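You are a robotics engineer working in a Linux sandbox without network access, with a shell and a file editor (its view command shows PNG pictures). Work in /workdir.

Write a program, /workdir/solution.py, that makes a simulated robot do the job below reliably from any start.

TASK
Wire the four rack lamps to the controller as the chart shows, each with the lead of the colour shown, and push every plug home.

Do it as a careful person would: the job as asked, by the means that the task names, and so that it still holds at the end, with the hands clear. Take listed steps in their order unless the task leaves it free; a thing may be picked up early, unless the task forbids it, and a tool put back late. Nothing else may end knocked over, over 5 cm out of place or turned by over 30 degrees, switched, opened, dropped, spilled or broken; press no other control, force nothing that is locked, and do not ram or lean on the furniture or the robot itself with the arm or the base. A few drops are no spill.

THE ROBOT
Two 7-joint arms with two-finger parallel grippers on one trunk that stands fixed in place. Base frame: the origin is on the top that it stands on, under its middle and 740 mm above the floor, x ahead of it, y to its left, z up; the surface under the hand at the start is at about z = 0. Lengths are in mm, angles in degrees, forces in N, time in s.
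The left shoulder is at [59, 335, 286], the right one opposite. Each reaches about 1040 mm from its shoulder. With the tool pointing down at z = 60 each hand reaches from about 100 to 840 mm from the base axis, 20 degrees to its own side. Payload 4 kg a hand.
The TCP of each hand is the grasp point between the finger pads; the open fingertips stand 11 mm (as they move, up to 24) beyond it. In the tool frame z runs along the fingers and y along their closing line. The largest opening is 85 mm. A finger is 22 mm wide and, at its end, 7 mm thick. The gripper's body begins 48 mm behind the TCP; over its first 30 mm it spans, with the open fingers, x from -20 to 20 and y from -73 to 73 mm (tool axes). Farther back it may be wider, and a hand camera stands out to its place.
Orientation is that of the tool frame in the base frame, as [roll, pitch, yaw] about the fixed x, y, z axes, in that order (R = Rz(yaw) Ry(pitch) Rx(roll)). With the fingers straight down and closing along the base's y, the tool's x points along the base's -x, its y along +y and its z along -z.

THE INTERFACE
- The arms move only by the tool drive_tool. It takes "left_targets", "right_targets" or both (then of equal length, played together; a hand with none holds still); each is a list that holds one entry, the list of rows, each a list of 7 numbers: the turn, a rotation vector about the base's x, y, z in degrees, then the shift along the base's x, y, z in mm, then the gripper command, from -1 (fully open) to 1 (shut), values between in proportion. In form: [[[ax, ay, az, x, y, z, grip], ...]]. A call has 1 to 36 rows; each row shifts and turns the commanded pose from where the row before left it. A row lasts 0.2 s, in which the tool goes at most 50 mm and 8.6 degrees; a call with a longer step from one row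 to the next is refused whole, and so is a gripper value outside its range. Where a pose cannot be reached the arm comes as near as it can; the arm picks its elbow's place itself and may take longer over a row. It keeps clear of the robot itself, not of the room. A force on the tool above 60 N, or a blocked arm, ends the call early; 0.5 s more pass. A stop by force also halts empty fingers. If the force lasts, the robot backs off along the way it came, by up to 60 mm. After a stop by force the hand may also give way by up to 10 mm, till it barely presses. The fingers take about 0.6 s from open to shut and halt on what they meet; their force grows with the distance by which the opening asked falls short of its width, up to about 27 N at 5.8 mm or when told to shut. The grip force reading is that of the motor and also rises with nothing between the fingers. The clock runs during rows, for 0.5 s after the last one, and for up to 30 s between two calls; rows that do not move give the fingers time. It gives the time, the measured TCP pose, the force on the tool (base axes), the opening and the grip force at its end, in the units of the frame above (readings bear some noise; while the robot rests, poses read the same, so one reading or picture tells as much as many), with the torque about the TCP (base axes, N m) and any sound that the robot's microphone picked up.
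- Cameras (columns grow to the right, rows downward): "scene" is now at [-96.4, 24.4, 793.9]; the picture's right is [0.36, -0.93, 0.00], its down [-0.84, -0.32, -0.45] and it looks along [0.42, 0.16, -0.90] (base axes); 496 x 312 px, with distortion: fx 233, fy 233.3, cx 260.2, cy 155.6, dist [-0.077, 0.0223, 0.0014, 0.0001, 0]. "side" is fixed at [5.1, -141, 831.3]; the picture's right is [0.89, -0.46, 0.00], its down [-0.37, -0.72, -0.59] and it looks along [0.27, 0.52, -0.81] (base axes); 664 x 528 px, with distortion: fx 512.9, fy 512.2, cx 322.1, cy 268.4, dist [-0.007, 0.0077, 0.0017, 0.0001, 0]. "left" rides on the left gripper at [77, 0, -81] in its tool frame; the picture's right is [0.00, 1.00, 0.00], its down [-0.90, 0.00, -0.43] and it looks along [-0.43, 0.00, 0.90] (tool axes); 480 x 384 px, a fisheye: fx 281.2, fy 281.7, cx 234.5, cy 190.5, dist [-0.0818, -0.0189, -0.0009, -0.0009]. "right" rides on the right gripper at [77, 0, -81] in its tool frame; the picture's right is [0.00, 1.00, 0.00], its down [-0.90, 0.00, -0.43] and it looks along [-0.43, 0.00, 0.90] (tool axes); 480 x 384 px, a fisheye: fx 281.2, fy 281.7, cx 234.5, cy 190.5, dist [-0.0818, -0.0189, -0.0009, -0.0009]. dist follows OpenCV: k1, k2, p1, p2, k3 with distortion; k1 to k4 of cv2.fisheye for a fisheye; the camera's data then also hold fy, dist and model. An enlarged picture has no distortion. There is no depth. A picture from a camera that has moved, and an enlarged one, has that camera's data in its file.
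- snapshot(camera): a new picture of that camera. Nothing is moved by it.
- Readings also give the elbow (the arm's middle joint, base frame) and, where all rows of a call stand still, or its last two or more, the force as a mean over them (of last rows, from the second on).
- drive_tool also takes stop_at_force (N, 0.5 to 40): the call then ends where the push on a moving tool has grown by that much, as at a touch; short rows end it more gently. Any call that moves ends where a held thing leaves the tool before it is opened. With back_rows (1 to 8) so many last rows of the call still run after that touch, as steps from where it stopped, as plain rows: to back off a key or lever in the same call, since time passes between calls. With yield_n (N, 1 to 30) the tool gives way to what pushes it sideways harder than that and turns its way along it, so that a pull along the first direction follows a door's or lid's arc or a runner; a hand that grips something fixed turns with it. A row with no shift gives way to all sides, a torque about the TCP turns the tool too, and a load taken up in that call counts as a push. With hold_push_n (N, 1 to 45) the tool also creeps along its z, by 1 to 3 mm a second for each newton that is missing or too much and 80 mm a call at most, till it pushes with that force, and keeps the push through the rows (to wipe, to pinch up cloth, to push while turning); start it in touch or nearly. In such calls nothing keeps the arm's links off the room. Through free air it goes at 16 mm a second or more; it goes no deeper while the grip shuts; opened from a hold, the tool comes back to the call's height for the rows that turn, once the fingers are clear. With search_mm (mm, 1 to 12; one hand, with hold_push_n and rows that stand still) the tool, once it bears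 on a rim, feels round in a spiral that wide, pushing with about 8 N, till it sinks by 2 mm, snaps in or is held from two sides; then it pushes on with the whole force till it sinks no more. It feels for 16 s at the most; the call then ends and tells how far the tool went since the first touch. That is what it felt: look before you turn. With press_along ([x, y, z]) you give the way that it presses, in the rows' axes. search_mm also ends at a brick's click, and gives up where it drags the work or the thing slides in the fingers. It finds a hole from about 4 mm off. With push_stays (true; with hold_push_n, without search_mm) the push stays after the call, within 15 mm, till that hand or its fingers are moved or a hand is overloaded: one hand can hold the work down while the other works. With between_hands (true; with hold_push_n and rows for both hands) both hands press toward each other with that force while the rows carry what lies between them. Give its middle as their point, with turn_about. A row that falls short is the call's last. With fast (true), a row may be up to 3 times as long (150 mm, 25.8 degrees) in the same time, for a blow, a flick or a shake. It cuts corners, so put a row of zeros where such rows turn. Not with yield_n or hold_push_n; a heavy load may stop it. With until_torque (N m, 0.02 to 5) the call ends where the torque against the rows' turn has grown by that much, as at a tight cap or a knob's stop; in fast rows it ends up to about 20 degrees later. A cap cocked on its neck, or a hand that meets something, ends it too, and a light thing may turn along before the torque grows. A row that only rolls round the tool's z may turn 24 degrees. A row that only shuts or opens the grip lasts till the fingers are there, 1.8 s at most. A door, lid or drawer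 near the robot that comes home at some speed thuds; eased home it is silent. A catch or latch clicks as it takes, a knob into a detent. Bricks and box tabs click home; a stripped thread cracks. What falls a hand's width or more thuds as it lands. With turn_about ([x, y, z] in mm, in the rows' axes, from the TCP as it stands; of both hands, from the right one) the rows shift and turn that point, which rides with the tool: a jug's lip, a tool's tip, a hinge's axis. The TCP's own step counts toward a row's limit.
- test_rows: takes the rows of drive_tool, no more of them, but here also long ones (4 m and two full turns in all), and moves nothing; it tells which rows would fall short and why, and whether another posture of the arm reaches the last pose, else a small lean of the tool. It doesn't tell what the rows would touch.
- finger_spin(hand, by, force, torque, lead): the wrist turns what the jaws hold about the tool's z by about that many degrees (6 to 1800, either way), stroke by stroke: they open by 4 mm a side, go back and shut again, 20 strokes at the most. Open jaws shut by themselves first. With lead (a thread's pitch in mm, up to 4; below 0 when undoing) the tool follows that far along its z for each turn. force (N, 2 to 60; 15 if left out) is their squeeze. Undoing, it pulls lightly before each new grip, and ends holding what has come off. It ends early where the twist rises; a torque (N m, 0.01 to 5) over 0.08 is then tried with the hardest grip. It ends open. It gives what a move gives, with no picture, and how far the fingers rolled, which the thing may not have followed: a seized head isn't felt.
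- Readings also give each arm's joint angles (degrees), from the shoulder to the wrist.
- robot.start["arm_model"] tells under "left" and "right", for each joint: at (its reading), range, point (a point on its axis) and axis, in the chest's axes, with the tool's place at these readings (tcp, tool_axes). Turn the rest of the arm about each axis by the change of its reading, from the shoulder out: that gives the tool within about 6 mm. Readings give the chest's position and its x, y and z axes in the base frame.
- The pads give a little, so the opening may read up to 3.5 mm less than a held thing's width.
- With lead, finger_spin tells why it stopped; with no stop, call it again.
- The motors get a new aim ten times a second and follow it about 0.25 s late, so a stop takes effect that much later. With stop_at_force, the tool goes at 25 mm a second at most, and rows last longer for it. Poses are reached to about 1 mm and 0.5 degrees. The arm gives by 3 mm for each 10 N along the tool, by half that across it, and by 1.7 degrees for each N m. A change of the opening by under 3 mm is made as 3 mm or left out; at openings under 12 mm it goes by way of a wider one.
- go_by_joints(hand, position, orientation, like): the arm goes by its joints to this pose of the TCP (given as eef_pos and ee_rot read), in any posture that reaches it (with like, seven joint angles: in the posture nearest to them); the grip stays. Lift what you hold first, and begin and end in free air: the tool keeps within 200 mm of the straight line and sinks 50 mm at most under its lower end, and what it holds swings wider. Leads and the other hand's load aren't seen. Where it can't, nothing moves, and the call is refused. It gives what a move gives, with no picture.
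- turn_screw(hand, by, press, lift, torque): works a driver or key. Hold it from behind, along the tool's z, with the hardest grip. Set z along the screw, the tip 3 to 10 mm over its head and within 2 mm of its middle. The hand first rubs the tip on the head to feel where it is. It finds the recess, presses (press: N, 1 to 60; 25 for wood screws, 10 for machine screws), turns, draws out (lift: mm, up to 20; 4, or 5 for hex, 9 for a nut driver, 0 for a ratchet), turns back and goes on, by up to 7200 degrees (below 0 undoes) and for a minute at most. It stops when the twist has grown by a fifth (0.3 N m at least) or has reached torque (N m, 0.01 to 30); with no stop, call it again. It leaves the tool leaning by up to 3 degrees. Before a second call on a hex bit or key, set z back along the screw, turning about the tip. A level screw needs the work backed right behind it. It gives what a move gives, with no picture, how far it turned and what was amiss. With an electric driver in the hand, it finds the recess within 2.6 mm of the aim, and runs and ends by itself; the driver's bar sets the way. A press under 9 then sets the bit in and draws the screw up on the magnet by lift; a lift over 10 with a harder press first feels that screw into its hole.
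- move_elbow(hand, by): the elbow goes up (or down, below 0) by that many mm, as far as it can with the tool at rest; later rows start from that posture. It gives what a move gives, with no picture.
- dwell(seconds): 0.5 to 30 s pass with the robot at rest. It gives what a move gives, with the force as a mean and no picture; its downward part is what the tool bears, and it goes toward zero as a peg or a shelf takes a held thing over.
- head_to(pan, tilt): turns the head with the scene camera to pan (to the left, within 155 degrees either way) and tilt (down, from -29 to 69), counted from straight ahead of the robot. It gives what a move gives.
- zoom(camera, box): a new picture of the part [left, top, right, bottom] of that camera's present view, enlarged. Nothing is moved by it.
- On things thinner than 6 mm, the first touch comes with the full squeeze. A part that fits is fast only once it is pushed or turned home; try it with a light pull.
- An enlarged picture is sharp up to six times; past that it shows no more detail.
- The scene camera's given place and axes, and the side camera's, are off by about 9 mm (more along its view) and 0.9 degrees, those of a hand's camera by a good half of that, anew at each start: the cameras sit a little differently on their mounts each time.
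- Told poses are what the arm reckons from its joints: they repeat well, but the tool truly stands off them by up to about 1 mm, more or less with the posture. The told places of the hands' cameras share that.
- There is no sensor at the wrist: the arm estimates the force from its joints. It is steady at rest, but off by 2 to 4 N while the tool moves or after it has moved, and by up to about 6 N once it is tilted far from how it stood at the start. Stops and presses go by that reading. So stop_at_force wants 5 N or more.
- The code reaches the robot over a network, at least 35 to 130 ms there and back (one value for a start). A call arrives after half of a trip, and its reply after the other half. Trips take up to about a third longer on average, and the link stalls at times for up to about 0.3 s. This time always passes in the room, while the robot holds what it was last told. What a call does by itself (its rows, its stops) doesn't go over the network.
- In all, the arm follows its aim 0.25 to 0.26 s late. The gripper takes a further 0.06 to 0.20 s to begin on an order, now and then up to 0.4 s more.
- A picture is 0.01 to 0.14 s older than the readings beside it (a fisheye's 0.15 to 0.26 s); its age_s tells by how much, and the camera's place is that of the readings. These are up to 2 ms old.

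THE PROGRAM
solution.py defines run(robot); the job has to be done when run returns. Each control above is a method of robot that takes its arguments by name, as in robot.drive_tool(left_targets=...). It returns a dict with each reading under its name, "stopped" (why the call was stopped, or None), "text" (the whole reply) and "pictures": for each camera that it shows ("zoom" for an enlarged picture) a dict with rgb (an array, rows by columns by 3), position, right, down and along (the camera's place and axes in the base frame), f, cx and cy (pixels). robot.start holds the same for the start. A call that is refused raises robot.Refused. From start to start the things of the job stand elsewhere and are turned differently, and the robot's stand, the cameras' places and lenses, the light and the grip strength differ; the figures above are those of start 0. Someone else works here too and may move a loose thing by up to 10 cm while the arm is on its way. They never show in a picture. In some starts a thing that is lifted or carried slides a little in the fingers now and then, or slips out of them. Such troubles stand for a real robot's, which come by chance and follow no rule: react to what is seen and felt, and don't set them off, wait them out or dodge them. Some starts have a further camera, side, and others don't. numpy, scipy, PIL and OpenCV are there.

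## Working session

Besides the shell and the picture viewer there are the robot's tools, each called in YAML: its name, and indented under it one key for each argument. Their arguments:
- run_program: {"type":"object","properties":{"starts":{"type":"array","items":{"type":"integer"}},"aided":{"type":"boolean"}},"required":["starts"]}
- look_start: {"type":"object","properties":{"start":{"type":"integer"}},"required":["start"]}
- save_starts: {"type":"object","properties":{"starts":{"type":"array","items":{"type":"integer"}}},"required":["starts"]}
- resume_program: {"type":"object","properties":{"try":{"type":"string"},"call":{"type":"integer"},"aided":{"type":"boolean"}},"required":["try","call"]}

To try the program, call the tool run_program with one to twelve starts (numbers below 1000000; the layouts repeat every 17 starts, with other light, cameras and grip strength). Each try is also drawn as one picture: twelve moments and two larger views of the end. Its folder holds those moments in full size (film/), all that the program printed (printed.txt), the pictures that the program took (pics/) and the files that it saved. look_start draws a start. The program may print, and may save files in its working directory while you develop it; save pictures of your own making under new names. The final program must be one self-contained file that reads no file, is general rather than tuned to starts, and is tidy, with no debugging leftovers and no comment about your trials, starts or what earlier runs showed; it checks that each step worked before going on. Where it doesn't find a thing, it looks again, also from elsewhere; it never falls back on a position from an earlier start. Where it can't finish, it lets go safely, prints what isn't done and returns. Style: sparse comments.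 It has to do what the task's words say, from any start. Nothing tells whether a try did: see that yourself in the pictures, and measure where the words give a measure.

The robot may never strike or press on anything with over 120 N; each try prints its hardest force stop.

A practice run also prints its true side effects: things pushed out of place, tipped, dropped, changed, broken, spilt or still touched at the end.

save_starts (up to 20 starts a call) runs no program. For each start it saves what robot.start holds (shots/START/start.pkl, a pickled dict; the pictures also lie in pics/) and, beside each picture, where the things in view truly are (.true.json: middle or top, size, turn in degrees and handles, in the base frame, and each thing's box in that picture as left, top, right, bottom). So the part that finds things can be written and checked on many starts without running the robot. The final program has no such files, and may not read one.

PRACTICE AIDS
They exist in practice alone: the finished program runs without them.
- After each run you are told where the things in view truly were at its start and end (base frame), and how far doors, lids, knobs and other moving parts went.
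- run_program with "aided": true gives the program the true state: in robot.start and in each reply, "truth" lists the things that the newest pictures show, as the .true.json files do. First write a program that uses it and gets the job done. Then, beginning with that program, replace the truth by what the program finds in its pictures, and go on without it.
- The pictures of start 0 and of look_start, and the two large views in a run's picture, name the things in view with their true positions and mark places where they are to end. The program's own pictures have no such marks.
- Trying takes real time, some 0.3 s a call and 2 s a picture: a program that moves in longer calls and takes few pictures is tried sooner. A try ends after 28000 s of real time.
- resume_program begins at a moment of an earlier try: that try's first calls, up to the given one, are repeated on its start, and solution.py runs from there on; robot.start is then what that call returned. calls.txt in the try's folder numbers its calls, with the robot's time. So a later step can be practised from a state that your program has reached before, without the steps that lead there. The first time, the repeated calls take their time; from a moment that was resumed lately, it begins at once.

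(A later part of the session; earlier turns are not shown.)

```bash
cd /workdir && ls && wc -l src/*.py && cat build.sh && cat src/a_base.py src/b_arm.py
```

```text
build.sh
dv.py
he7.npy
kin.py
lg.sh
lib.py
m1.py
m2.py
mont.py
old
pics
pu.py
runs
shots
solution.py
src
start0
t1.py
t10.py
t11.py
t12.py
t13.py
t14.py
t15.py
t2.py
t3.py
t4.py
t5.py
t6.py
t6b.py
t7.py
t8.py
t9.py
tr.py
v
x2.py
x3.py
x4.py
x5.py
x6.py
x7.py
xlib.py
  200 src/a_base.py
  323 src/b_arm.py
  149 src/c_rack.py
  259 src/d_plugs.py
  222 src/e_survey.py
  112 src/f_grasp.py
  459 src/g_job.py
   40 src/z_dev.py
 1764 total
#!/bin/bash
cd /workdir
python3 - "$1" <<'PY'
import glob,sys
parts=[open(f).read().rstrip('\n') for f in sorted(glob.glob('src/[a-w]_*.py'))]
s='\n\n\n'.join(parts)+'\n'
if sys.argv[1]=='final':
    s=''.join(l for l in s.splitlines(True) if not l.rstrip().endswith('#D'))
else:
    s+=open('src/z_dev.py').read()
    if sys.argv[1]: s+=open(sys.argv[1]).read()
open('solution.py','w').write(s); compile(s,'solution.py','exec'); print(len(s.splitlines()),'lines')
PY
"""Wires the rack lamps to the controller as the wiring chart shows.

Lengths are in mm, angles in degrees. A plug's frame lies in the middle of its body,
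with x towards the nose and z up. A socket's frame lies in its mouth, with x inwards.
"""
import collections
import contextlib
import functools
import itertools
from dataclasses import dataclass

import cv2
import numpy as np
from scipy import ndimage, optimize
from scipy.spatial.transform import Rotation

UP = np.array([0.0, 0.0, 1.0])
FINGERS_DOWN = np.diag([-1.0, 1.0, -1.0])

# Sizes of the parts.
BODY = np.array([28.0, 15.0, 14.0])
BODY_ROUNDING = 2.3
NOSE = np.array([13.0, 12.0, 8.0])
RELIEF_LENGTH, RELIEF_RADII = 12.0, (5.2, 3.4)
CORD_RADIUS = 2.25
TIP, TAIL = BODY[0] / 2 + NOSE[0], BODY[0] / 2 + RELIEF_LENGTH
MOUTH = np.array([13.0, 9.0])
SOCKET_HEIGHT = 45.0
PORT_PITCH = 48.0
DOME_HEIGHT = 105.0
BOX_HEIGHT, LAMP_WIDTH, CONTROLLER_WIDTH = 86.0, 64.0, 206.0

TRAVEL_HEIGHT = 190.0
CARRY_HEIGHT = 75.0
CORD_STEP = 6.0
STIFF_LENGTH = 65.0  # pinched within this of its middle, a plug follows the fingers
NO_WAY = 1000.0

# Colours, as shares of red, green and blue.
BENCH_COLOUR = np.array([0.298, 0.397, 0.305])
COLOURS = {"red": np.array([0.61, 0.22, 0.17]), "yellow": np.array([0.47, 0.42, 0.11]),
           "blue": np.array([0.165, 0.305, 0.53]), "green": np.array([0.205, 0.535, 0.26])}


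class Trouble(Exception):
    """A step did not work."""


# ---------------------------------------------------------------- geometry

def unit(v):
    return v / np.linalg.norm(v, axis=-1, keepdims=True)


def wrap(angle):
    return (angle + 180.0) % 360.0 - 180.0


def turn(rotvec):
    return Rotation.from_rotvec(rotvec, degrees=True).as_matrix()


def rotvec(matrix):
    return Rotation.from_matrix(matrix).as_rotvec(degrees=True)


def axes(heading, pitch=0.0, roll=0.0):
    """Frame whose x points along the heading, raised by pitch."""
    return Rotation.from_euler("ZYX", [heading, -pitch, roll], degrees=True).as_matrix()


def hand_axes(heading, tilt=0.0, lean=0.0):
    """Fingers down, camera behind; tilt swings the tips forward, lean to the left."""
    return axes(heading, 0.0, lean) @ axes(0.0, tilt) @ FINGERS_DOWN


def heading_of(v):
    v = np.asarray(v)
    return np.degrees(np.arctan2(v[..., 1], v[..., 0]))


def direction(heading):
    angle = np.radians(heading)
    return np.stack([np.cos(angle), np.sin(angle), np.zeros_like(angle)], axis=-1)


@dataclass
class Pose:
    p: np.ndarray
    R: np.ndarray

    def __matmul__(self, other):
        return Pose(self.p + self.R @ other.p, self.R @ other.R)

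    def inverse(self):
        return Pose(-self.R.T @ self.p, self.R.T)

    def to_world(self, points):
        return np.asarray(points, float) @ self.R.T + self.p

    def to_local(self, points):
        return (np.asarray(points, float) - self.p) @ self.R

    def shifted(self, d):
        return Pose(self.p + d, self.R)

    def ahead(self, distance):
        return self.shifted(self.R[:, 0] * distance)

    def at_height(self, z):
        return Pose(np.array([self.p[0], self.p[1], z]), self.R)

    @property
    def heading(self):
        return heading_of(self.R[:, 0])

    @property
    def pitch(self):
        return np.degrees(np.arcsin(self.R[2, 0]))


def between(start, targets, step=15.0, angle=4.0):
    """Evenly spaced poses along straight moves from start through the targets."""
    poses = []
    for target in targets:
        shift, spin = target.p - start.p, rotvec(target.R @ start.R.T)
        n = int(max(np.linalg.norm(shift) / step, np.linalg.norm(spin) / angle)) + 1
        poses += [Pose(start.p + shift * k / n, turn(spin * k / n) @ start.R) for k in range(1, n + 1)]
        start = target
    return poses


def box_corners(pose, half):
    return pose.to_world(np.array(list(itertools.product((-1, 1), repeat=3))) * half)


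def box_distance(points, pose, half):
    d = np.abs(pose.to_local(points)) - half
    return np.linalg.norm(np.maximum(d, 0), axis=-1) + np.minimum(d.max(axis=-1), 0)


# ---------------------------------------------------------------- cameras

class View:
    """A picture with its camera, whose told place is corrected by the mount error."""

    def __init__(self, picture, error=np.zeros(6), pose=None):
        self.picture = picture
        self.rgb = picture["rgb"]
        told = np.column_stack([picture[k] for k in ("right", "down", "along")])
        self.told = pose or Pose(np.array(picture["position"], float), turn(rotvec(told)))
        self.correct(error)
        self.focal = np.array([picture["f"], picture.get("fy", picture["f"])])
        self.centre = np.array([picture["cx"], picture["cy"]])
        self.size = np.array(self.rgb.shape[1::-1])

    def correct(self, error):
        self.pose = self.told @ Pose(error[:3], turn(error[3:]))

    def project(self, points):
        c = self.pose.to_local(points)
        xy = c[..., :2] / np.maximum(c[..., 2:], 1e-3)
        r = np.maximum(np.linalg.norm(xy, axis=-1, keepdims=True), 1e-9)
        k = self.picture.get("dist")
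        if self.picture.get("model") == "fisheye":
            t = np.minimum(np.arctan(r), 1.3)
            xy = xy / r * t * (1 + k[0] * t ** 2 + k[1] * t ** 4 + k[2] * t ** 6 + k[3] * t ** 8)
        elif k is not None:
            xy = xy * (1 + k[0] * r ** 2 + k[1] * r ** 4 + k[4] * r ** 6)
        return xy * self.focal + self.centre

    def rays(self, pixels):
        xy = (np.asarray(pixels, float) - self.centre) / self.focal
        k = self.picture.get("dist")
        if k is not None:
            undo = cv2.fisheye.undistortPoints if self.picture["model"] == "fisheye" else cv2.undistortPoints
            xy = undo(xy.reshape(-1, 1, 2), np.eye(3), np.asarray(k, float)).reshape(xy.shape)
        return unit(np.concatenate([xy, np.ones_like(xy[..., :1])], axis=-1)) @ self.pose.R.T

    def at_height(self, pixels, z):
        d = self.rays(pixels)
        return self.pose.p + d * (z - self.pose.p[2]) / np.minimum(d[..., 2:], -1e-6)

    def sees(self, points, margin=0.0):
        uv = self.project(points)
        return np.all((uv >= margin) & (uv <= self.size - 1 - margin), axis=-1)

    def sample(self, image, points):
        uv = np.clip(self.project(points), -10, 3000).astype(np.float32)
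        return cv2.remap(image, uv[..., 0], uv[..., 1], cv2.INTER_LINEAR)

    def box_round(self, points, margin=0.0):
        """The part of the picture that holds the points."""
        uv = np.clip(self.project(points), 0, self.size - 1)
        low, high = uv.min(axis=0), uv.max(axis=0)
        half = np.minimum(np.maximum((high - low) / 2 + margin, self.size / 12), (self.size - 1) / 2)
        middle = np.clip((low + high) / 2, half, self.size - 1 - half)
        return [float(v) for v in (*(middle - half), *(middle + half))]


# ---------------------------------------------------------------- arms

@functools.cache
def hand_outline(gap):
    """Points on the outside of the hand, in the tool frame."""
    tip, inner = np.sqrt(57.5 ** 2 - (gap / 2 - 5.7) ** 2) - 33.0, gap / 2
    profile = np.array([(11, inner + 7.5, tip), (11, inner + 7.5, tip - 13), (11, inner + 14, tip - 19),
                        (12, inner + 17, tip - 34), (19, inner + 32, tip - 48), (20, 67, -60), (22, 67, -80)])
    along = np.linspace(0, len(profile) - 1, 19)
    profile = np.column_stack([np.interp(along, range(len(profile)), c) for c in profile.T])
    points = [profile * [sx, sy, 1] for sx in (-1, 0, 1) for sy in (-1, 1)]
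    points += [[(sx * 11, sy * inner, tip) for sx in (-1, 0, 1) for sy in (-1, 1)]]
    points += [[(sx * 20, sy * 15, z) for sx in (-1, 1) for sy in (-1, 0, 1) for z in (-25, -45, -65)]]
    ring = np.radians(np.arange(0, 360, 30))
    points += [np.column_stack([r * np.cos(ring), r * np.sin(ring), np.full(12, z)])
               for r, z in ((42, -78), (62, -100), (62, -130), (50, -180), (50, -240), (55, -310))]
    points += [np.array(list(itertools.product((62, 83, 104), (-17, 0, 17), (-73, -112))))]
    return np.vstack(points).astype(float)


class Kinematics:
    """The arm's joints, for many postures at once."""

    def __init__(self, model, chest):
        self.zero = np.array(model["at"], float)
        self.limits = np.array(model["range"], float)
        self.points = chest.to_world(model["point"])
        self.axes = unit(np.array(model["axis"])) @ chest.R.T
        self.tool = chest @ Pose(np.array(model["tcp"]), turn(rotvec(np.array(model["tool_axes"]).T)))
        self.shoulder = self.points[1]
        self.wrist = self.tool.to_local(self.points[5])
        self.cross = np.array([np.cross(np.eye(3), a) for a in self.axes])

    def forward(self, q):
        R, t = np.tile(np.eye(3), (len(q), 1, 1)), np.zeros((len(q), 3))
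        points, spins = [], []
        for angle, point, axis, K in zip(np.radians(q - self.zero).T, self.points, self.axes, self.cross):
            points.append(R @ point + t)
            spins.append(R @ axis)
            a = angle[:, None, None]
            R = R @ (np.eye(3) + np.sin(a) * K + (1 - np.cos(a)) * (K @ K))
            t = points[-1] - R @ point
        return R @ self.tool.p + t, R @ self.tool.R, np.stack(points, 1), np.stack(spins, 1)

    def step(self, q, pose):
        """One least-motion step towards the pose, which is how the arm itself follows rows."""
        p, R, points, spins = self.forward(q)
        J = np.concatenate([np.cross(spins, p[:, None] - points) / 300, spins], axis=2)
        error = np.hstack([(pose.p - p) / 300, np.radians(rotvec(pose.R @ R.transpose(0, 2, 1)))])
        dq = np.degrees(J @ np.linalg.solve(J.transpose(0, 2, 1) @ J + 1e-4 * np.eye(6), error[..., None]))[..., 0]
        dq /= np.maximum(np.abs(dq).max(axis=1, keepdims=True) / 25, 1)
        return q + dq, 300 * np.linalg.norm(error, axis=1)

    def postures(self, pose, count=120):
        low, high = np.array([[-90, 5, -70, 50, -180, -90, -180], [90, 60, 70, 135, 180, 90, 180]])
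        q = np.random.default_rng(0).uniform(low, high, (count, 7))
        for _ in range(24):
            q, miss = self.step(q, pose)
        q = wrap(q)
        return q[(miss < 0.5) & np.all((q > self.limits[:, 0]) & (q < self.limits[:, 1]), axis=1)]


class Room:
    """What the hands keep clear of: the boxes, the chart behind them and the wall at the bench's left end."""

    def __init__(self):
        self.boxes = []
        self.front = 380.0
        self.middle = 100.0
        self.left_bound = 550.0

    def parking(self, side):
        return np.array([460.0, max(430, self.middle + 330) if side == "left" else -430, 390.0])

    def clearance(self, points, boxes=()):
        """Least distance to the fixed things, over the last axis of points."""
        back = np.maximum(self.front + 75 + 0.55 * points[..., 2] - points[..., 0], points[..., 2] - 290)
        distances = [back, self.left_bound + 20 - points[..., 1]]
        distances += [box_distance(points, *box) for box in (*self.boxes, *boxes)]
        return np.min(distances, axis=0).min(axis=-1)


class Arm:
    def __init__(self, link, room, side):
        self.link, self.room, self.side = link, room, side
        start = link.state
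        chest = Pose(np.array(start["chest position"], float), np.array(start["chest axes"], float).T)
        self.kinematics = Kinematics(start["arm_model"][side], chest)
        self.aim = self.pose
        self.opening = self.gap
        self.lens = start["pictures"][side]
        self.mount = self.pose.inverse() @ View(self.lens).pose
        self.mount_error = np.zeros(6)

    @property
    def pose(self):
        state = self.link.state
        return Pose(np.array(state[self.side + "_eef_pos"], float),
                    Rotation.from_euler("xyz", state[self.side + "_ee_rot"], degrees=True).as_matrix())

    @property
    def joints(self):
        return np.array(self.link.state[self.side + "_joint angles"], float)

    @property
    def gap(self):
        return self.link.state[self.side + "_finger_gap"]

    @property
    def force(self):
        return np.array(self.link.state[self.side + "_force"], float)

    # ---- moving

    def play(self, poses, rest=0, **options):
        """Drives through the poses, one a row. Tells whether the rows ran to their end."""
        grip = float(np.clip(1 - self.opening / 42.5, -1, 1))
        poses = between(self.aim, poses, 48.0, 8.4)
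        poses += [poses[-1] if poses else self.aim] * rest
        for first in range(0, len(poses), 36):
            part = [self.aim, *poses[first:first + 36]]
            rows = [[*map(float, rotvec(b.R @ a.R.T)), *map(float, b.p - a.p), grip] for a, b in itertools.pairwise(part)]
            reply = self.link.call("drive_tool", **{self.side + "_targets": [rows]}, **options)
            if reply["stopped"] or "out of reach" in reply["text"]:
                self.aim = self.pose
                return False
            self.aim = part[-1]
        return True

    def move(self, *targets, step=35.0, rest=0, **options):
        return self.play(between(self.aim, targets, step, 7.0), rest, **options)

    def go(self, *targets, **options):
        if not self.move(*targets, **options):
            raise Trouble(f"the {self.side} hand did not get where it was going")

    def settle(self, target):
        """Comes to rest right at the target, in free air."""
        self.go(target, rest=2)
        self.aim = self.pose
        if np.linalg.norm(self.aim.p - target.p) > 0.5:
            self.go(target, rest=2)

    def set_gap(self, gap):
        self.opening = gap
        self.play([], rest=2)

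    def rise(self):
        """Draws the fingers out along their length and goes up to where the hand can travel."""
        if self.aim.p[2] < TRAVEL_HEIGHT - 1:
            out = self.aim.shifted(-self.aim.R[:, 2] * np.clip(110 - self.aim.p[2], 0, 50))
            if not self.move(out, out.at_height(TRAVEL_HEIGHT)):
                self.retreat()

    def retreat(self):
        """Gets out of a tight posture, towards the space ahead of the chest."""
        place = np.array([330.0, 0.3 * self.kinematics.shoulder[1], TRAVEL_HEIGHT + 40])
        self.move(Pose(place, self.aim.R), stop_at_force=15)

    def travel(self, targets):
        """Goes over the first target and down to it, in a posture that suits the later ones."""
        self.rise()
        targets = [targets[0].at_height(max(targets[0].p[2], TRAVEL_HEIGHT)), *targets]
        if not self.take_posture(targets):
            self.retreat()
            if not self.take_posture(targets):
                raise Trouble(f"the {self.side} hand finds no way")
        self.go(*targets[:2], rest=2)

    def take_posture(self, targets):
        """Swings to the first target if that eases the way on. Tells whether the way can now be followed."""
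        direct = self.way_cost(targets)
        q, cost = self.best_postures(targets)
        cost = cost + np.abs(q - self.joints).max(axis=1, initial=0) / 120
        for k in np.argsort(cost)[:25]:
            if cost[k] > min(direct - 2, NO_WAY / 2):
                break
            if self.swing_is_clear(q[k]) and self.swing(targets[0], q[k]):
                break
        return self.way_cost(targets) < NO_WAY / 2

    def swing(self, pose, q):
        angles = Rotation.from_matrix(pose.R).as_euler("xyz", degrees=True)
        try:
            reply = self.link.call("go_by_joints", hand=self.side, position=pose.p.tolist(),
                                   orientation=angles.tolist(), like=q.tolist())
        except Trouble:
            return False
        arrived = not reply["stopped"] and np.linalg.norm(self.pose.p - pose.p) < 4
        self.aim = pose if arrived else self.pose
        if not arrived:
            raise Trouble(f"the {self.side} arm was stopped on its way")
        return True

    def park(self):
        self.rise()
        poses = [Pose(self.room.parking(self.side), hand_axes(heading)) for heading in range(-150, 181, 30)]
        costs = [self.way_cost([pose]) for pose in poses]
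        self.travel([poses[np.argmin(costs) if min(costs) < NO_WAY / 2 else 5]])

    # ---- what the arm can do

    def room_for_wrist(self, wrists):
        """How far wrists are from meeting the other arm, which is parked."""
        upper_arm = self.kinematics.shoulder[:2] * [1, -1.04] + [40, 0]
        hand = self.room.parking("right" if self.side == "left" else "left")[:2]
        return np.minimum(np.linalg.norm(wrists[:, :2] - upper_arm, axis=1) - 175,
                          np.linalg.norm(wrists[:, :2] - hand, axis=1) - 150)

    def reaches(self, wrists):
        """A quick test of places for the wrist."""
        distance = np.linalg.norm(wrists - self.kinematics.shoulder, axis=1)
        return (distance > 248) & (distance < 728) & (self.room_for_wrist(wrists) > 12)

    def spans(self, targets):
        return self.reaches(np.array([t.to_world(self.kinematics.wrist) for t in targets])).all()

    def strain(self, q):
        """Cost of postures: near a joint's end, with the elbow swung aside, or short of room."""
        low, high = self.kinematics.limits.T
        margin = np.minimum(q - low, high - q)
        margin[:, 3] = np.minimum(2.5 * (high[3] - q[:, 3]), q[:, 3] - 12)
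        joints = self.kinematics.forward(q)[2]
        shoulder, elbow, wrist = self.kinematics.shoulder, joints[:, 3], joints[:, 5]
        pole = np.hypot(np.maximum(elbow[:, 0], 0), elbow[:, 1])
        room = np.stack([elbow[:, 2] - 400, self.room.left_bound - 70 - elbow[:, 1], elbow[:, 1] + 600,
                         elbow[:, 0] + 40, pole - 130, self.room_for_wrist(wrist)], axis=1) / 3
        margin = np.hstack([margin, room])
        aside = (unit(np.cross(wrist - shoulder, UP)) * (elbow - shoulder)).sum(axis=1)
        return (np.maximum(22 - margin, 0) ** 2).sum(axis=1) / 60 + (aside / 170) ** 2 + NO_WAY * (margin < 4).any(axis=1)

    def follow(self, q, start, targets):
        """The cost of following the targets from each of the postures."""
        worst, travel, step = np.zeros(len(q)), np.zeros(len(q)), self.kinematics.step
        for pose in between(start, targets, 25.0, 6.0):
            before = q
            q, miss = step(step(step(q, pose)[0], pose)[0], pose)
            swing = np.abs(q - before).max(axis=1)
            worst = np.maximum(worst, self.strain(q) + NO_WAY * (miss > 1) + np.maximum(swing - 9, 0))
            travel += swing
            if worst.min() > NO_WAY / 2:
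                break
        return worst + travel / 200

    def way_cost(self, targets):
        return float(self.follow(self.joints[None], self.aim, targets)[0])

    def best_postures(self, targets):
        """Postures at the first target with the cost of going on through the others."""
        q = self.kinematics.postures(targets[0]) if self.spans(targets) else np.zeros((0, 7))
        return q, self.follow(q, targets[0], targets) if len(q) else np.zeros(0)

    def least_cost(self, targets):
        return float(self.best_postures(targets)[1].min(initial=NO_WAY))

    def swing_is_clear(self, q):
        way = self.joints + np.linspace(0, 1, 24)[:, None] * (q - self.joints)
        p, R, joints, _ = self.kinematics.forward(way)
        points = np.einsum("nij,kj->nki", R, hand_outline(self.opening)) + p[:, None]
        low = min(points[0, :, 2].min(), points[-1, :, 2].min(), 150.0) - 25
        clear = self.room.clearance(points)
        elbow = joints[:, 3]
        return (points[..., 2].min() > low and clear.min() > min(clear[0], clear[-1], 40.0) - 10
                and elbow[:, 1].max() < max(self.room.left_bound - 70, elbow[0, 1] + 5) and elbow[:, 2].min() > 400)

    def is_at(self, pose, distance, angle):
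        return np.linalg.norm(self.aim.p - pose.p) < distance and np.linalg.norm(rotvec(pose.R @ self.aim.R.T)) < angle

    def look(self, points, margin=5.0):
        """An enlarged picture of the points."""
        box = View(self.lens, self.mount_error, self.pose @ self.mount).box_round(points, margin)
        return View(self.link.call("zoom", camera=self.side, box=box)["pictures"]["zoom"], self.mount_error)


class Head:
    def __init__(self, link):
        self.link = link
        self.picture = link.state["pictures"]["scene"]
        self.mount_error = np.zeros(6)

    @property
    def view(self):
        return View(self.picture, self.mount_error)

    def turn_to(self, pan, tilt):
        self.link.call("head_to", pan=float(pan), tilt=float(tilt))
        self.picture = self.link.call("snapshot", camera="scene")["pictures"]["scene"]

    def look(self, points, margin=2.0):
        box = self.view.box_round(points, margin)
        return View(self.link.call("zoom", camera="scene", box=box)["pictures"]["zoom"], self.mount_error)

    def top_view(self, low, high):
        """The bench between two corners, a millimetre to a pixel, put together from enlarged pictures."""
        x, y = np.meshgrid(np.arange(high[0], low[0], -1.0), np.arange(high[1], low[1], -1.0), indexing="ij")
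        points, rgb = np.dstack([x, y, np.zeros(x.shape)]), np.zeros((*x.shape, 3), np.uint8)
        halves = [(slice(0, n // 2), slice(n // 2, n)) for n in x.shape]
        for part in itertools.product(*halves):
            view = self.look(points[part][::10, ::10].reshape(-1, 3), 4.0)
            rgb[part] = view.sample(view.rgb, points[part])
        eye = self.view.pose.p
        return View({"rgb": rgb, "position": eye, "right": (0, -1, 0), "down": (-1, 0, 0), "along": (0, 0, -1),
                     "f": eye[2], "cx": high[1] - eye[1], "cy": high[0] - eye[0]})


class Link:
    """The robot, its newest readings and what it has heard."""

    def __init__(self, robot):
        self.robot = robot
        self.state = dict(robot.start)
        self.heard = []

    def call(self, name, **arguments):
        try:
            reply = getattr(self.robot, name)(**arguments)
        except self.robot.Refused as refusal:
            raise Trouble(f"{name} was refused ({refusal})") from refusal
        self.state.update(reply)
        self.heard += [line for line in reply["text"].splitlines() if line.startswith("heard")]
        return reply
```

```bash
cd /workdir && cat src/c_rack.py src/d_plugs.py
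```

```text
# ---------------------------------------------------------------- lamps, controller and chart

def find_domes(view):
    hsv = cv2.cvtColor(view.rgb, cv2.COLOR_RGB2HSV_FULL).astype(float)
    mask = (hsv[..., 0] > 12) & (hsv[..., 0] < 32) & (hsv[..., 1] > 130) & (hsv[..., 2] > 90)
    mask = cv2.morphologyEx(mask.astype(np.uint8), cv2.MORPH_CLOSE, np.ones((3, 3)))
    k = max(3, int(view.focal[0] / 850 * 14) | 1)
    mask = cv2.morphologyEx(mask, cv2.MORPH_OPEN, cv2.getStructuringElement(cv2.MORPH_ELLIPSE, (k, k)))
    _, _, stats, centres = cv2.connectedComponentsWithStats(mask)
    found = []
    for stat, centre in zip(stats[1:], centres[1:]):
        p = view.at_height(centre, DOME_HEIGHT)
        area = stat[4] * (view.pose.to_local(p)[2] / view.focal[0]) ** 2
        if 500 < area < 2600 and 300 < p[0] < 600:
            found.append(p)
    return found


def face_picture(view, pose, half_width, low, high, scale):
    """Upright grey picture of the face that holds a socket, and the places of its pixels."""
    y, z = np.meshgrid(np.arange(half_width, -half_width - 0.01, -1 / scale), np.arange(high, low - 0.01, -1 / scale))
    points = pose.to_world(np.dstack([0 * y, y, z]))
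    return view.sample(view.rgb.mean(axis=2, dtype=np.float32), points), points


def match_sockets(view, pose, framed, count, reach):
    """Pixels of the best-matching sockets near the pose, with their scores."""
    y, z = np.meshgrid(np.linspace(-10, 10, 81), np.linspace(-7.5, 7.5, 61))
    outside = np.maximum(np.abs(y) - MOUTH[0] / 2, np.abs(z) - MOUTH[1] / 2)
    pattern = np.exp(-((outside - 0.35) / 0.7) ** 2) if framed else np.clip(outside + 0.5, 0, 1)
    face, points = face_picture(view, pose, reach[0] + 10, -reach[1] - 7.5, reach[1] + 7.5, 4)
    score = cv2.matchTemplate(cv2.GaussianBlur(face, (0, 0), 1), pattern.astype(np.float32), cv2.TM_CCOEFF_NORMED)
    points = points[30:-30, 40:-40]
    score[~view.sees(points, 10 * view.focal[0] / np.linalg.norm(pose.p - view.pose.p))] = 0
    pixels, scores = [], []
    for _ in range(count):
        row, column = np.unravel_index(score.argmax(), score.shape)
        pixels.append(view.project(points[row, column]))
        scores.append(float(score[row, column]))
        score[max(row - 80, 0):row + 80, max(column - 80, 0):column + 80] = 0
    return np.array(pixels), np.array(scores)


def peak_place(profile):
    k = int(np.clip(np.argmax(profile), 1, len(profile) - 2))
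    a, b, c = profile[k - 1:k + 2]
    return k + np.clip((a - c) / min(2 * (a - 2 * b + c), -1e-9), -1, 1)


def centre_socket(view, pose, pixel):
    """The pixel of the middle of a socket's mouth, from its four edges."""
    pose = Pose(view.at_height(pixel, pose.p[2]), pose.R)
    face, _ = face_picture(view, pose, 10, -10, 10, 10)
    offsets = []
    for profile, half in ((face[70:131].mean(axis=0), MOUTH[0] / 2), (face[:, 50:151].mean(axis=1), MOUTH[1] / 2)):
        edge, slope = round(half * 10), np.gradient(ndimage.gaussian_filter1d(profile, 1.5))
        offsets.append((peak_place(-slope[88 - edge:113 - edge]) + peak_place(slope[88 + edge:113 + edge]) - 24) / 20)
    return view.project(pose.to_world([0, -offsets[0], -offsets[1]]))


def sight_socket(view, pose, framed, reach=(8, 10)):
    pixels, scores = match_sockets(view, pose, framed, 1, reach)
    return centre_socket(view, pose, pixels[0]) if scores[0] > 0.6 else None


def discover_sockets(view, guess, framed, count, width):
    """Places of a box's sockets from left to right, given its place only roughly."""
    tries = [match_sockets(view, guess.shifted(guess.R[:, 0] * depth), framed, count, (width, 45))
             for depth in (-36, -24, -12, 0, 12, 24, 36)]
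    pixels, scores = max(tries, key=lambda t: t[1].sum())
    places = view.at_height(pixels, SOCKET_HEIGHT)
    if scores.min() < 0.6 or np.ptp(guess.to_local(places)[:, 0]) > 25:
        return None
    return places[np.argsort(-guess.to_local(places)[:, 1])]


def glyph(patch, light, after_word=False):
    """The light or dark number in a grey patch, cut out and brought to one size."""
    patch = patch if light else -patch
    low, high = np.percentile(patch, [35, 95])
    ink = np.clip((patch - low) / max(high - low, 1e-3), 0, 1).astype(np.float32)
    _, labels, stats, _ = cv2.connectedComponentsWithStats((ink > 0.5).astype(np.uint8))
    height, width = ink.shape
    letters = [k for k, (x, y, w, h, area) in enumerate(stats) if k and h > 0.3 * height and w > 0.35 * h
               and area > 0.15 * h * h and 0 < x < width - w and 0 < y < height - h]
    if not letters:
        return None
    mask = np.isin(labels, letters)
    columns = np.flatnonzero(mask.any(axis=0))
    if after_word and len(columns) > 1:
        columns = columns[np.diff(columns).argmax() + 1:]
    rows = np.flatnonzero(mask[:, columns[0]:].any(axis=1))
    word = cv2.resize(ink[rows[0]:rows[-1] + 1, columns[0]:columns[-1] + 1], (40, 32), interpolation=cv2.INTER_AREA)
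    word = cv2.GaussianBlur(word, (0, 0), 1.5)
    return unit((word - word.mean()).ravel())


def read_number(view, pose, framed):
    """The number over a socket, as a glyph."""
    return glyph(face_picture(view, pose, 14 if framed else 24, 9, 41, 5)[0], framed)


def find_bars(view, bench):
    """The ends of the chart's coloured bars: left and right pixel for each colour."""
    bars = {}
    light = cv2.dilate(view.rgb.min(axis=2), np.ones((5, 5)))
    for name, share in colour_shares(view.rgb, bench).items():
        _, labels, stats, _ = cv2.connectedComponentsWithStats((share > 0.5).astype(np.uint8))
        best = 0
        for k in np.flatnonzero(stats[1:, 4] > view.focal[0] ** 2 / 3000) + 1:
            pixels = np.argwhere(labels == k)[:, ::-1].astype(float)
            spreads, ways = np.linalg.eigh(np.cov(pixels.T))
            way, (width, length) = ways[:, 1] * np.sign(ways[0, 1]), np.sqrt(12 * spreads)
            middle = pixels.mean(axis=0)
            beside = np.round(middle + np.outer([-1.3, 1.3], ways[:, 0]) * width).astype(int)
            beside = np.clip(beside, 0, view.size - 1)
            paper = light[beside[:, 1], beside[:, 0]].min() > 0.6 * np.percentile(light, 95)
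            if paper and way[0] > 0.6 and length > 4 * width and len(pixels) > max(best, 0.8 * width * length):
                best, bars[name] = len(pixels), middle + np.outer([-0.5, 0.5], way) * length
    return bars


def read_chart(view, bench):
    """For each colour, the glyphs of the port's and the rack's number."""
    bars = find_bars(view, bench)
    if len(bars) < len(COLOURS):
        return None
    order = sorted(bars, key=lambda name: bars[name][:, 1].mean())
    grid = np.array([[(x, 100 * row) for x in (0, 300)] for row in range(len(order))], float)
    mapping, _ = cv2.findHomography(grid.reshape(-1, 2), np.vstack([bars[name] for name in order]))
    grey, rows = view.rgb.mean(axis=2, dtype=np.float32), {}
    for row, name in enumerate(order):
        words = []
        for left, right, light in ((-225, 0, True), (305, 580, False)):
            x, y = np.meshgrid(np.arange(left, right, 0.7), np.arange(-31, 31, 0.7) + 100 * row)
            uv = cv2.perspectiveTransform(np.dstack([x, y]), mapping).astype(np.float32)
            words.append(glyph(cv2.remap(grey, uv[..., 0], uv[..., 1], cv2.INTER_CUBIC), light, True))
        rows[name] = words
    return rows


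def pair_up(wanted, present):
    """For each wanted glyph the index of the present one that it is, or None if that is in doubt."""
    if any(g is None for g in (*wanted, *present)):
        return None
    likeness = np.array(wanted) @ np.array(present).T
    orders = sorted(itertools.permutations(range(len(present))), key=lambda o: -np.trace(likeness[:, o]))
    best, second = (np.diag(likeness[:, o]) for o in orders[:2])
    return orders[0] if best.min() > 0.5 and best.sum() - second.sum() > 0.04 else None
# ---------------------------------------------------------------- plugs and cords

def chroma(rgb):
    rgb = rgb + 12 * BENCH_COLOUR
    return rgb / rgb.sum(axis=-1, keepdims=True)


def colour_shares(rgb, bench):
    """How much of each lead's colour a pixel holds: 0 on the bench and on grey, 1 on the lead."""
    off = chroma(rgb.astype(np.float32) * (BENCH_COLOUR / bench * bench.sum())) - BENCH_COLOUR
    shares = {}
    for name, colour in COLOURS.items():
        way = colour - BENCH_COLOUR
        along = off @ unit(way)
        across = np.sqrt(np.maximum((off ** 2).sum(axis=-1) - along ** 2, 0))
        stray = np.maximum(across - 0.2 * along - 0.035, 0)
        shares[name] = np.clip((along - 4 * stray) / np.linalg.norm(way), 0, 1).astype(np.float32)
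    return shares


def bench_colour(view):
    pixels = cv2.blur(view.rgb, (3, 3))[::3, ::3].reshape(-1, 3).astype(float)
    pixels = chroma(pixels[pixels.sum(axis=1) > 180])
    colour = BENCH_COLOUR
    for radius in (0.05, 0.035, 0.025):
        near = pixels[np.linalg.norm(pixels - colour, axis=1) < radius]
        colour = np.median(near, axis=0) if len(near) > 200 else colour
    return colour


def ring(x, radius):
    a = np.radians(np.arange(0, 360, 15))
    return np.column_stack([np.full(len(a), x), radius * np.cos(a), radius * np.sin(a)])


@functools.cache
def plug_parts():
    """Corner points of the plug's convex parts."""
    corners = np.array(list(itertools.product((-1, 1), repeat=3)))
    octant = unit(np.array([c for c in itertools.product(range(4), repeat=3) if sum(c) == 3], float))
    return {"body": np.vstack([c * (BODY / 2 - BODY_ROUNDING + BODY_ROUNDING * octant) for c in corners]),
            "relief": np.vstack([ring(-BODY[0] / 2, RELIEF_RADII[0]), ring(-TAIL, RELIEF_RADII[1])]),
            "nose": corners * NOSE / 2 + [BODY[0] / 2 + NOSE[0] / 2, 0, 0],
            "cord": np.vstack([ring(-TAIL, CORD_RADIUS), ring(-TAIL - 10, CORD_RADIUS)])}


def plug_pattern(heading, sight):
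    """Weights for matching a plug on a map with 1 mm pixels, seen along the given direction."""
    masks = {}
    for name, points in plug_parts().items():
        points = points @ axes(heading).T
        flat = points[:, :2] - points[:, 2:] * sight[:2] / sight[2]
        hull = cv2.convexHull(np.round((flat[:, ::-1] + 42) * 16).astype(np.int32))
        masks[name] = cv2.fillConvexPoly(np.zeros((85, 85), np.uint8), hull, 1, shift=4)
    coloured = masks["body"] | masks["relief"]
    if axes(heading)[:, 0] @ sight < 0:
        coloured &= ~masks["nose"]
    inner = cv2.erode(coloured, np.ones((2, 2)))
    around = cv2.dilate(coloured, np.ones((9, 9))) & ~cv2.dilate(coloured | masks["cord"], np.ones((2, 2)))
    weights = inner + 0.5 * (masks["cord"] & ~inner) - 0.5 * around - 0.7 * (masks["nose"] & ~coloured)
    return (weights / weights[weights > 0].sum()).astype(np.float32)


def match_plug(view, share, near, reach, headings=range(0, 360, 8)):
    """The best-matching pose of a lying plug near a place, and its score."""
    span = np.arange(-reach - 42, reach + 43)
    x, y = np.meshgrid(near[0] + span, near[1] + span, indexing="ij")
    patch = np.minimum(view.sample(share, np.dstack([x, y, np.full(x.shape, near[2])])) / 0.7, 1)
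    best = (None, -1.0)
    for heading in headings:
        score = cv2.matchTemplate(patch, plug_pattern(heading, near - view.pose.p), cv2.TM_CCORR)
        if score.max() > best[1]:
            i, j = np.unravel_index(score.argmax(), score.shape)
            best = Pose(near + [i - reach, j - reach, 0], axes(heading)), float(score.max())
    return best


def outline(view, pose):
    """Points of the plug's coloured outline in its own frame, and the outward normals in the picture."""
    hulls = {}
    for name, points in plug_parts().items():
        uv = view.project(pose.to_world(points))
        order = cv2.convexHull(uv.astype(np.float32), returnPoints=False)[:, 0]
        side = np.roll(uv[order], -1, axis=0) - uv[order]
        hulls[name] = points[order], uv[order], unit(side[:, ::-1] * [1, -1]), np.linalg.norm(side, axis=1)
    mm = view.focal[0] / view.pose.to_local(pose.p)[2]
    nose_in_front = pose.to_local(view.pose.p)[0] > BODY[0] / 2
    found = []
    for name, others in (("body", ["relief", "cord"] + ["nose"] * int(nose_in_front)), ("relief", ["body", "cord"])):
        corners, _, normals, lengths = hulls[name]
        ends = np.cumsum(lengths)
        at = np.arange(0, ends[-1], 0.7 * mm)
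        k = np.searchsorted(ends, at)
        part = ((ends[k] - at) / lengths[k])[:, None]
        points = corners[k] * part + np.roll(corners, -1, axis=0)[k] * (1 - part)
        uv = view.project(pose.to_world(points))
        free = view.sees(pose.to_world(points), 3)
        for other in others:
            free &= ((uv[:, None] - hulls[other][1]) * hulls[other][2]).sum(axis=2).max(axis=1) > 0.7 * mm
        found.append((points[free], normals[k][free]))
    return *map(np.vstack, zip(*found)), mm


def find_edges(view, share, pose, reach):
    """Where the picture shows the outline: model points, their normals and pixels, and weights."""
    points, normals, mm = outline(view, pose)
    uv = view.project(pose.to_world(points))
    steps = np.arange(-reach - 0.6, reach + 0.61, 0.1)
    grid = uv[:, None] + normals[:, None] * steps[:, None] * mm
    profiles = ndimage.map_coordinates(share, [grid[..., 1], grid[..., 0]], order=1, mode="nearest")
    fall = -ndimage.gaussian_filter1d(profiles, max(2.5, 12 / mm), axis=1, order=1) * max(6.5, 32 / mm)
    fall *= 1 - 0.5 * (steps / steps[-1]) ** 2
    shifts = steps[0] + 0.1 * np.array([peak_place(f) for f in fall])
    return points, normals / mm, uv + normals * shifts[:, None] * mm, np.clip(fall.max(axis=1) / 0.25, 0, 1) ** 2


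def fit_plug(view, share, prior, spread, start=None, gripped=False):
    """Fits the plug's outline to the picture. Gives the pose and the share of the outline that fits.

    spread tells how far the pose may lie from the prior, along and about the prior's axes. The last
    two unknowns are how much thinner the plug looks: all round, and where the pads cover its sides.
    """
    def pose_at(x):
        return prior @ Pose(x[:3], turn(x[3:6]))

    def misses(x):
        sides = (np.abs(points[:, 1]) > BODY[1] / 2 - 0.6) & (points[:, 0] > -BODY[0] / 2 - 0.1)
        return ((view.project(pose_at(x).to_world(points)) - uv) * normals).sum(axis=1) + x[6] + x[7] * sides

    offset = prior.inverse() @ (start or prior)
    x, spread = np.r_[offset.p, rotvec(offset.R), 0.0, 0.0], np.r_[spread, 0.1, 1.0 if gripped else 0.01]
    for reach in (4.0, 2.5, 1.5, 1.0, 1.0):
        points, normals, uv, strength = find_edges(view, share, pose_at(x), reach)
        if len(strength) < 30:
            return prior, 0.0
        for _ in range(4):
            miss = misses(x)
            J = np.column_stack([(misses(x + d) - miss) / 1e-3 for d in 1e-3 * np.eye(8)])
            weights = strength / (1 + (miss / (0.25 * reach)) ** 2) ** 2 / (0.35 * reach) ** 2
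            x = x - np.linalg.solve(J.T * weights @ J + np.diag(spread ** -2.0), J.T * weights @ miss + x / spread ** 2)
    return pose_at(x), float(np.mean(strength * (np.abs(misses(x)) < 0.45)))


def silhouette(view, pose, margin):
    """Mask of the pixels that a plug covers."""
    mask = np.zeros(view.rgb.shape[:2], np.uint8)
    for points in plug_parts().values():
        uv = np.clip(view.project(pose.to_world(points)), -5000, 5000)
        cv2.fillConvexPoly(mask, cv2.convexHull(np.round(uv).astype(np.int32)), 1)
    size = 2 * round(min(margin * view.focal[0] / np.linalg.norm(pose.p - view.pose.p), 30)) + 1
    return cv2.dilate(mask, np.ones((size, size))) > 0


@dataclass(eq=False)
class Plug:
    """A loose plug; with no score, it is only where the cord goes out of sight."""
    colour: str
    pose: Pose
    score: float

    def boxes(self):
        return [(self.pose, BODY / 2), (self.pose.ahead(TIP - NOSE[0] / 2), NOSE / 2),
                (self.pose.ahead(RELIEF_LENGTH / 2 - TAIL), np.array([RELIEF_LENGTH / 2, 4.0, 4.0]))]


def distinct(plugs):
    kept = []
    for plug in sorted(plugs, key=lambda p: -p.score):
        if all(np.linalg.norm(plug.pose.p - other.pose.p) > 13 for other in kept):
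            kept.append(plug)
    return kept


class Sight:
    """A view with the leads' colours picked out."""

    def __init__(self, view, bench):
        self.view, self.shares = view, colour_shares(view.rgb, bench)
        self.leads = np.max(list(self.shares.values()), axis=0)

    def hide(self, colour, pose):
        self.shares[colour] = self.shares[colour] * ~silhouette(self.view, pose, 2.0)

    def read(self, image, points):
        points = np.asarray(points)
        return self.view.sample(image, points.reshape(-1, points.shape[-2], 3)).reshape(points.shape[:-1])

    def plugs(self, colour):
        """Likely plugs in a top view, the best first."""
        thick, found = cv2.blur(self.shares[colour], (12, 12)), []
        for _ in range(10):
            row, column = np.unravel_index(thick.argmax(), thick.shape)
            if thick[row, column] < 0.3:
                break
            cv2.circle(thick, (int(column), int(row)), 15, 0, -1)
            pose, score = match_plug(self.view, self.shares[colour], self.view.at_height([column, row], BODY[2] / 2), 12)
            if score > 0.45:
                found.append(Plug(colour, pose, score))
        return distinct(found)

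    def locate(self, plug, reach, turns):
        """The exact pose of a plug in a close view, or None."""
        share = self.shares[plug.colour]
        headings = plug.pose.heading + np.arange(-turns, turns + 1, 8)
        guess, score = match_plug(self.view, share, plug.pose.at_height(BODY[2] / 2).p, reach, headings)
        pose, support = fit_plug(self.view, share, guess.at_height(8.0), [6, 6, 4, 7, 9, 10], guess)
        log("  locate", plug.colour, desc(pose), round(score, 2), round(support, 2))  #D
        if support < 0.45 or score < 0.45 or pose.p[2] < 3:
            return None
        if pose.p[2] < BODY[2] / 2 + 0.3:
            return Pose(self.view.at_height(self.view.project(pose.p), BODY[2] / 2), axes(pose.heading))
        return Pose(pose.p, axes(pose.heading, pose.pitch))

    def follow_cord(self, colour, start, length):
        """Frames along a cord from the start on, each with its x pointing back along it."""
        frames, lost = [start], 0
        turns = np.arange(-40, 41, 8.0)
        while len(frames) * CORD_STEP < length and lost < 6:
            here = frames[-1]
            ways = -direction(here.heading + turns)
            scores = self.read(self.shares[colour], here.p + ways[:, None] * np.arange(3, 17.0)[:, None]).mean(axis=1)
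            k = np.argmax(scores * (1 - (turns / 90) ** 2)) if scores.max() > 0.15 else len(turns) // 2
            lost = lost + 1 if scores.max() < 0.15 else 0
            height = max(CORD_RADIUS, here.p[2] - 0.6 - 0.15 * max(here.p[2] - 7, 0))
            frames.append(Pose(here.p + CORD_STEP * ways[k], axes(here.heading + turns[k])).at_height(height))
        return frames[:len(frames) - lost]

    def centre_on_cord(self, colour, frame, reach):
        """The frame moved aside and turned to lie on its cord, and how well the cord shows there."""
        aside, angle = (g.ravel() for g in np.meshgrid(np.arange(-reach, reach + 0.1, 0.5), np.arange(-24, 25, 4.0)))
        places = frame.p + aside[:, None] * frame.R[:, 1]
        along, across = (g.ravel()[:, None] for g in np.meshgrid(np.arange(-12, 13, 3.0), (-1.5, 0, 1.5)))
        ways = direction(frame.heading + angle)[:, None]
        scores = self.read(self.shares[colour], places[:, None] + along * ways + across * np.cross(UP, ways)).mean(axis=1)
        best = np.argmax(scores - 0.01 * np.abs(aside) - 0.001 * np.abs(angle))
        return Pose(places[best], axes(frame.heading + angle[best])), float(scores[best])

    def cord_ends(self, colour, seed):
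        """Where a cord goes out of sight, both ways from a random point of it, as poses that point outwards."""
        rows, columns = np.nonzero(cv2.blur(self.shares[colour], (3, 3)) > 0.6)
        if not len(rows):
            return []
        k = np.random.default_rng(seed).integers(len(rows))
        place = self.view.at_height([columns[k], rows[k]], CORD_RADIUS)
        start, _ = max((self.centre_on_cord(colour, Pose(place, axes(h)), 2.0) for h in range(0, 180, 45)), key=lambda c: c[1])
        ends = [self.follow_cord(colour, Pose(start.p, axes(start.heading + turned)), 600)[-1] for turned in (0, 180)]
        return [Pose(end.p, axes(end.heading + 180)) for end in ends]

    @functools.cache
    def crowding(self, colour):
        """How thickly leads lie about each pixel of a top view; the given one counts less, as it will move."""
        return cv2.blur((self.leads > 0.3) - np.float32(0.5) * (self.shares[colour] > 0.3), (49, 49))

    def pieces(self, colour, bridges):
        """Into how many pieces a lead is cut by what lies on it, not counting the given colours."""
        own = self.shares[colour] > 0.3
        joined = own | ndimage.binary_dilation(np.any([own & False] + [self.shares[c] > 0.3 for c in bridges], axis=0), iterations=2)
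        labels, _ = ndimage.label(joined, np.ones((3, 3)))
        return int((np.bincount(labels[own]) > 40).sum())
```

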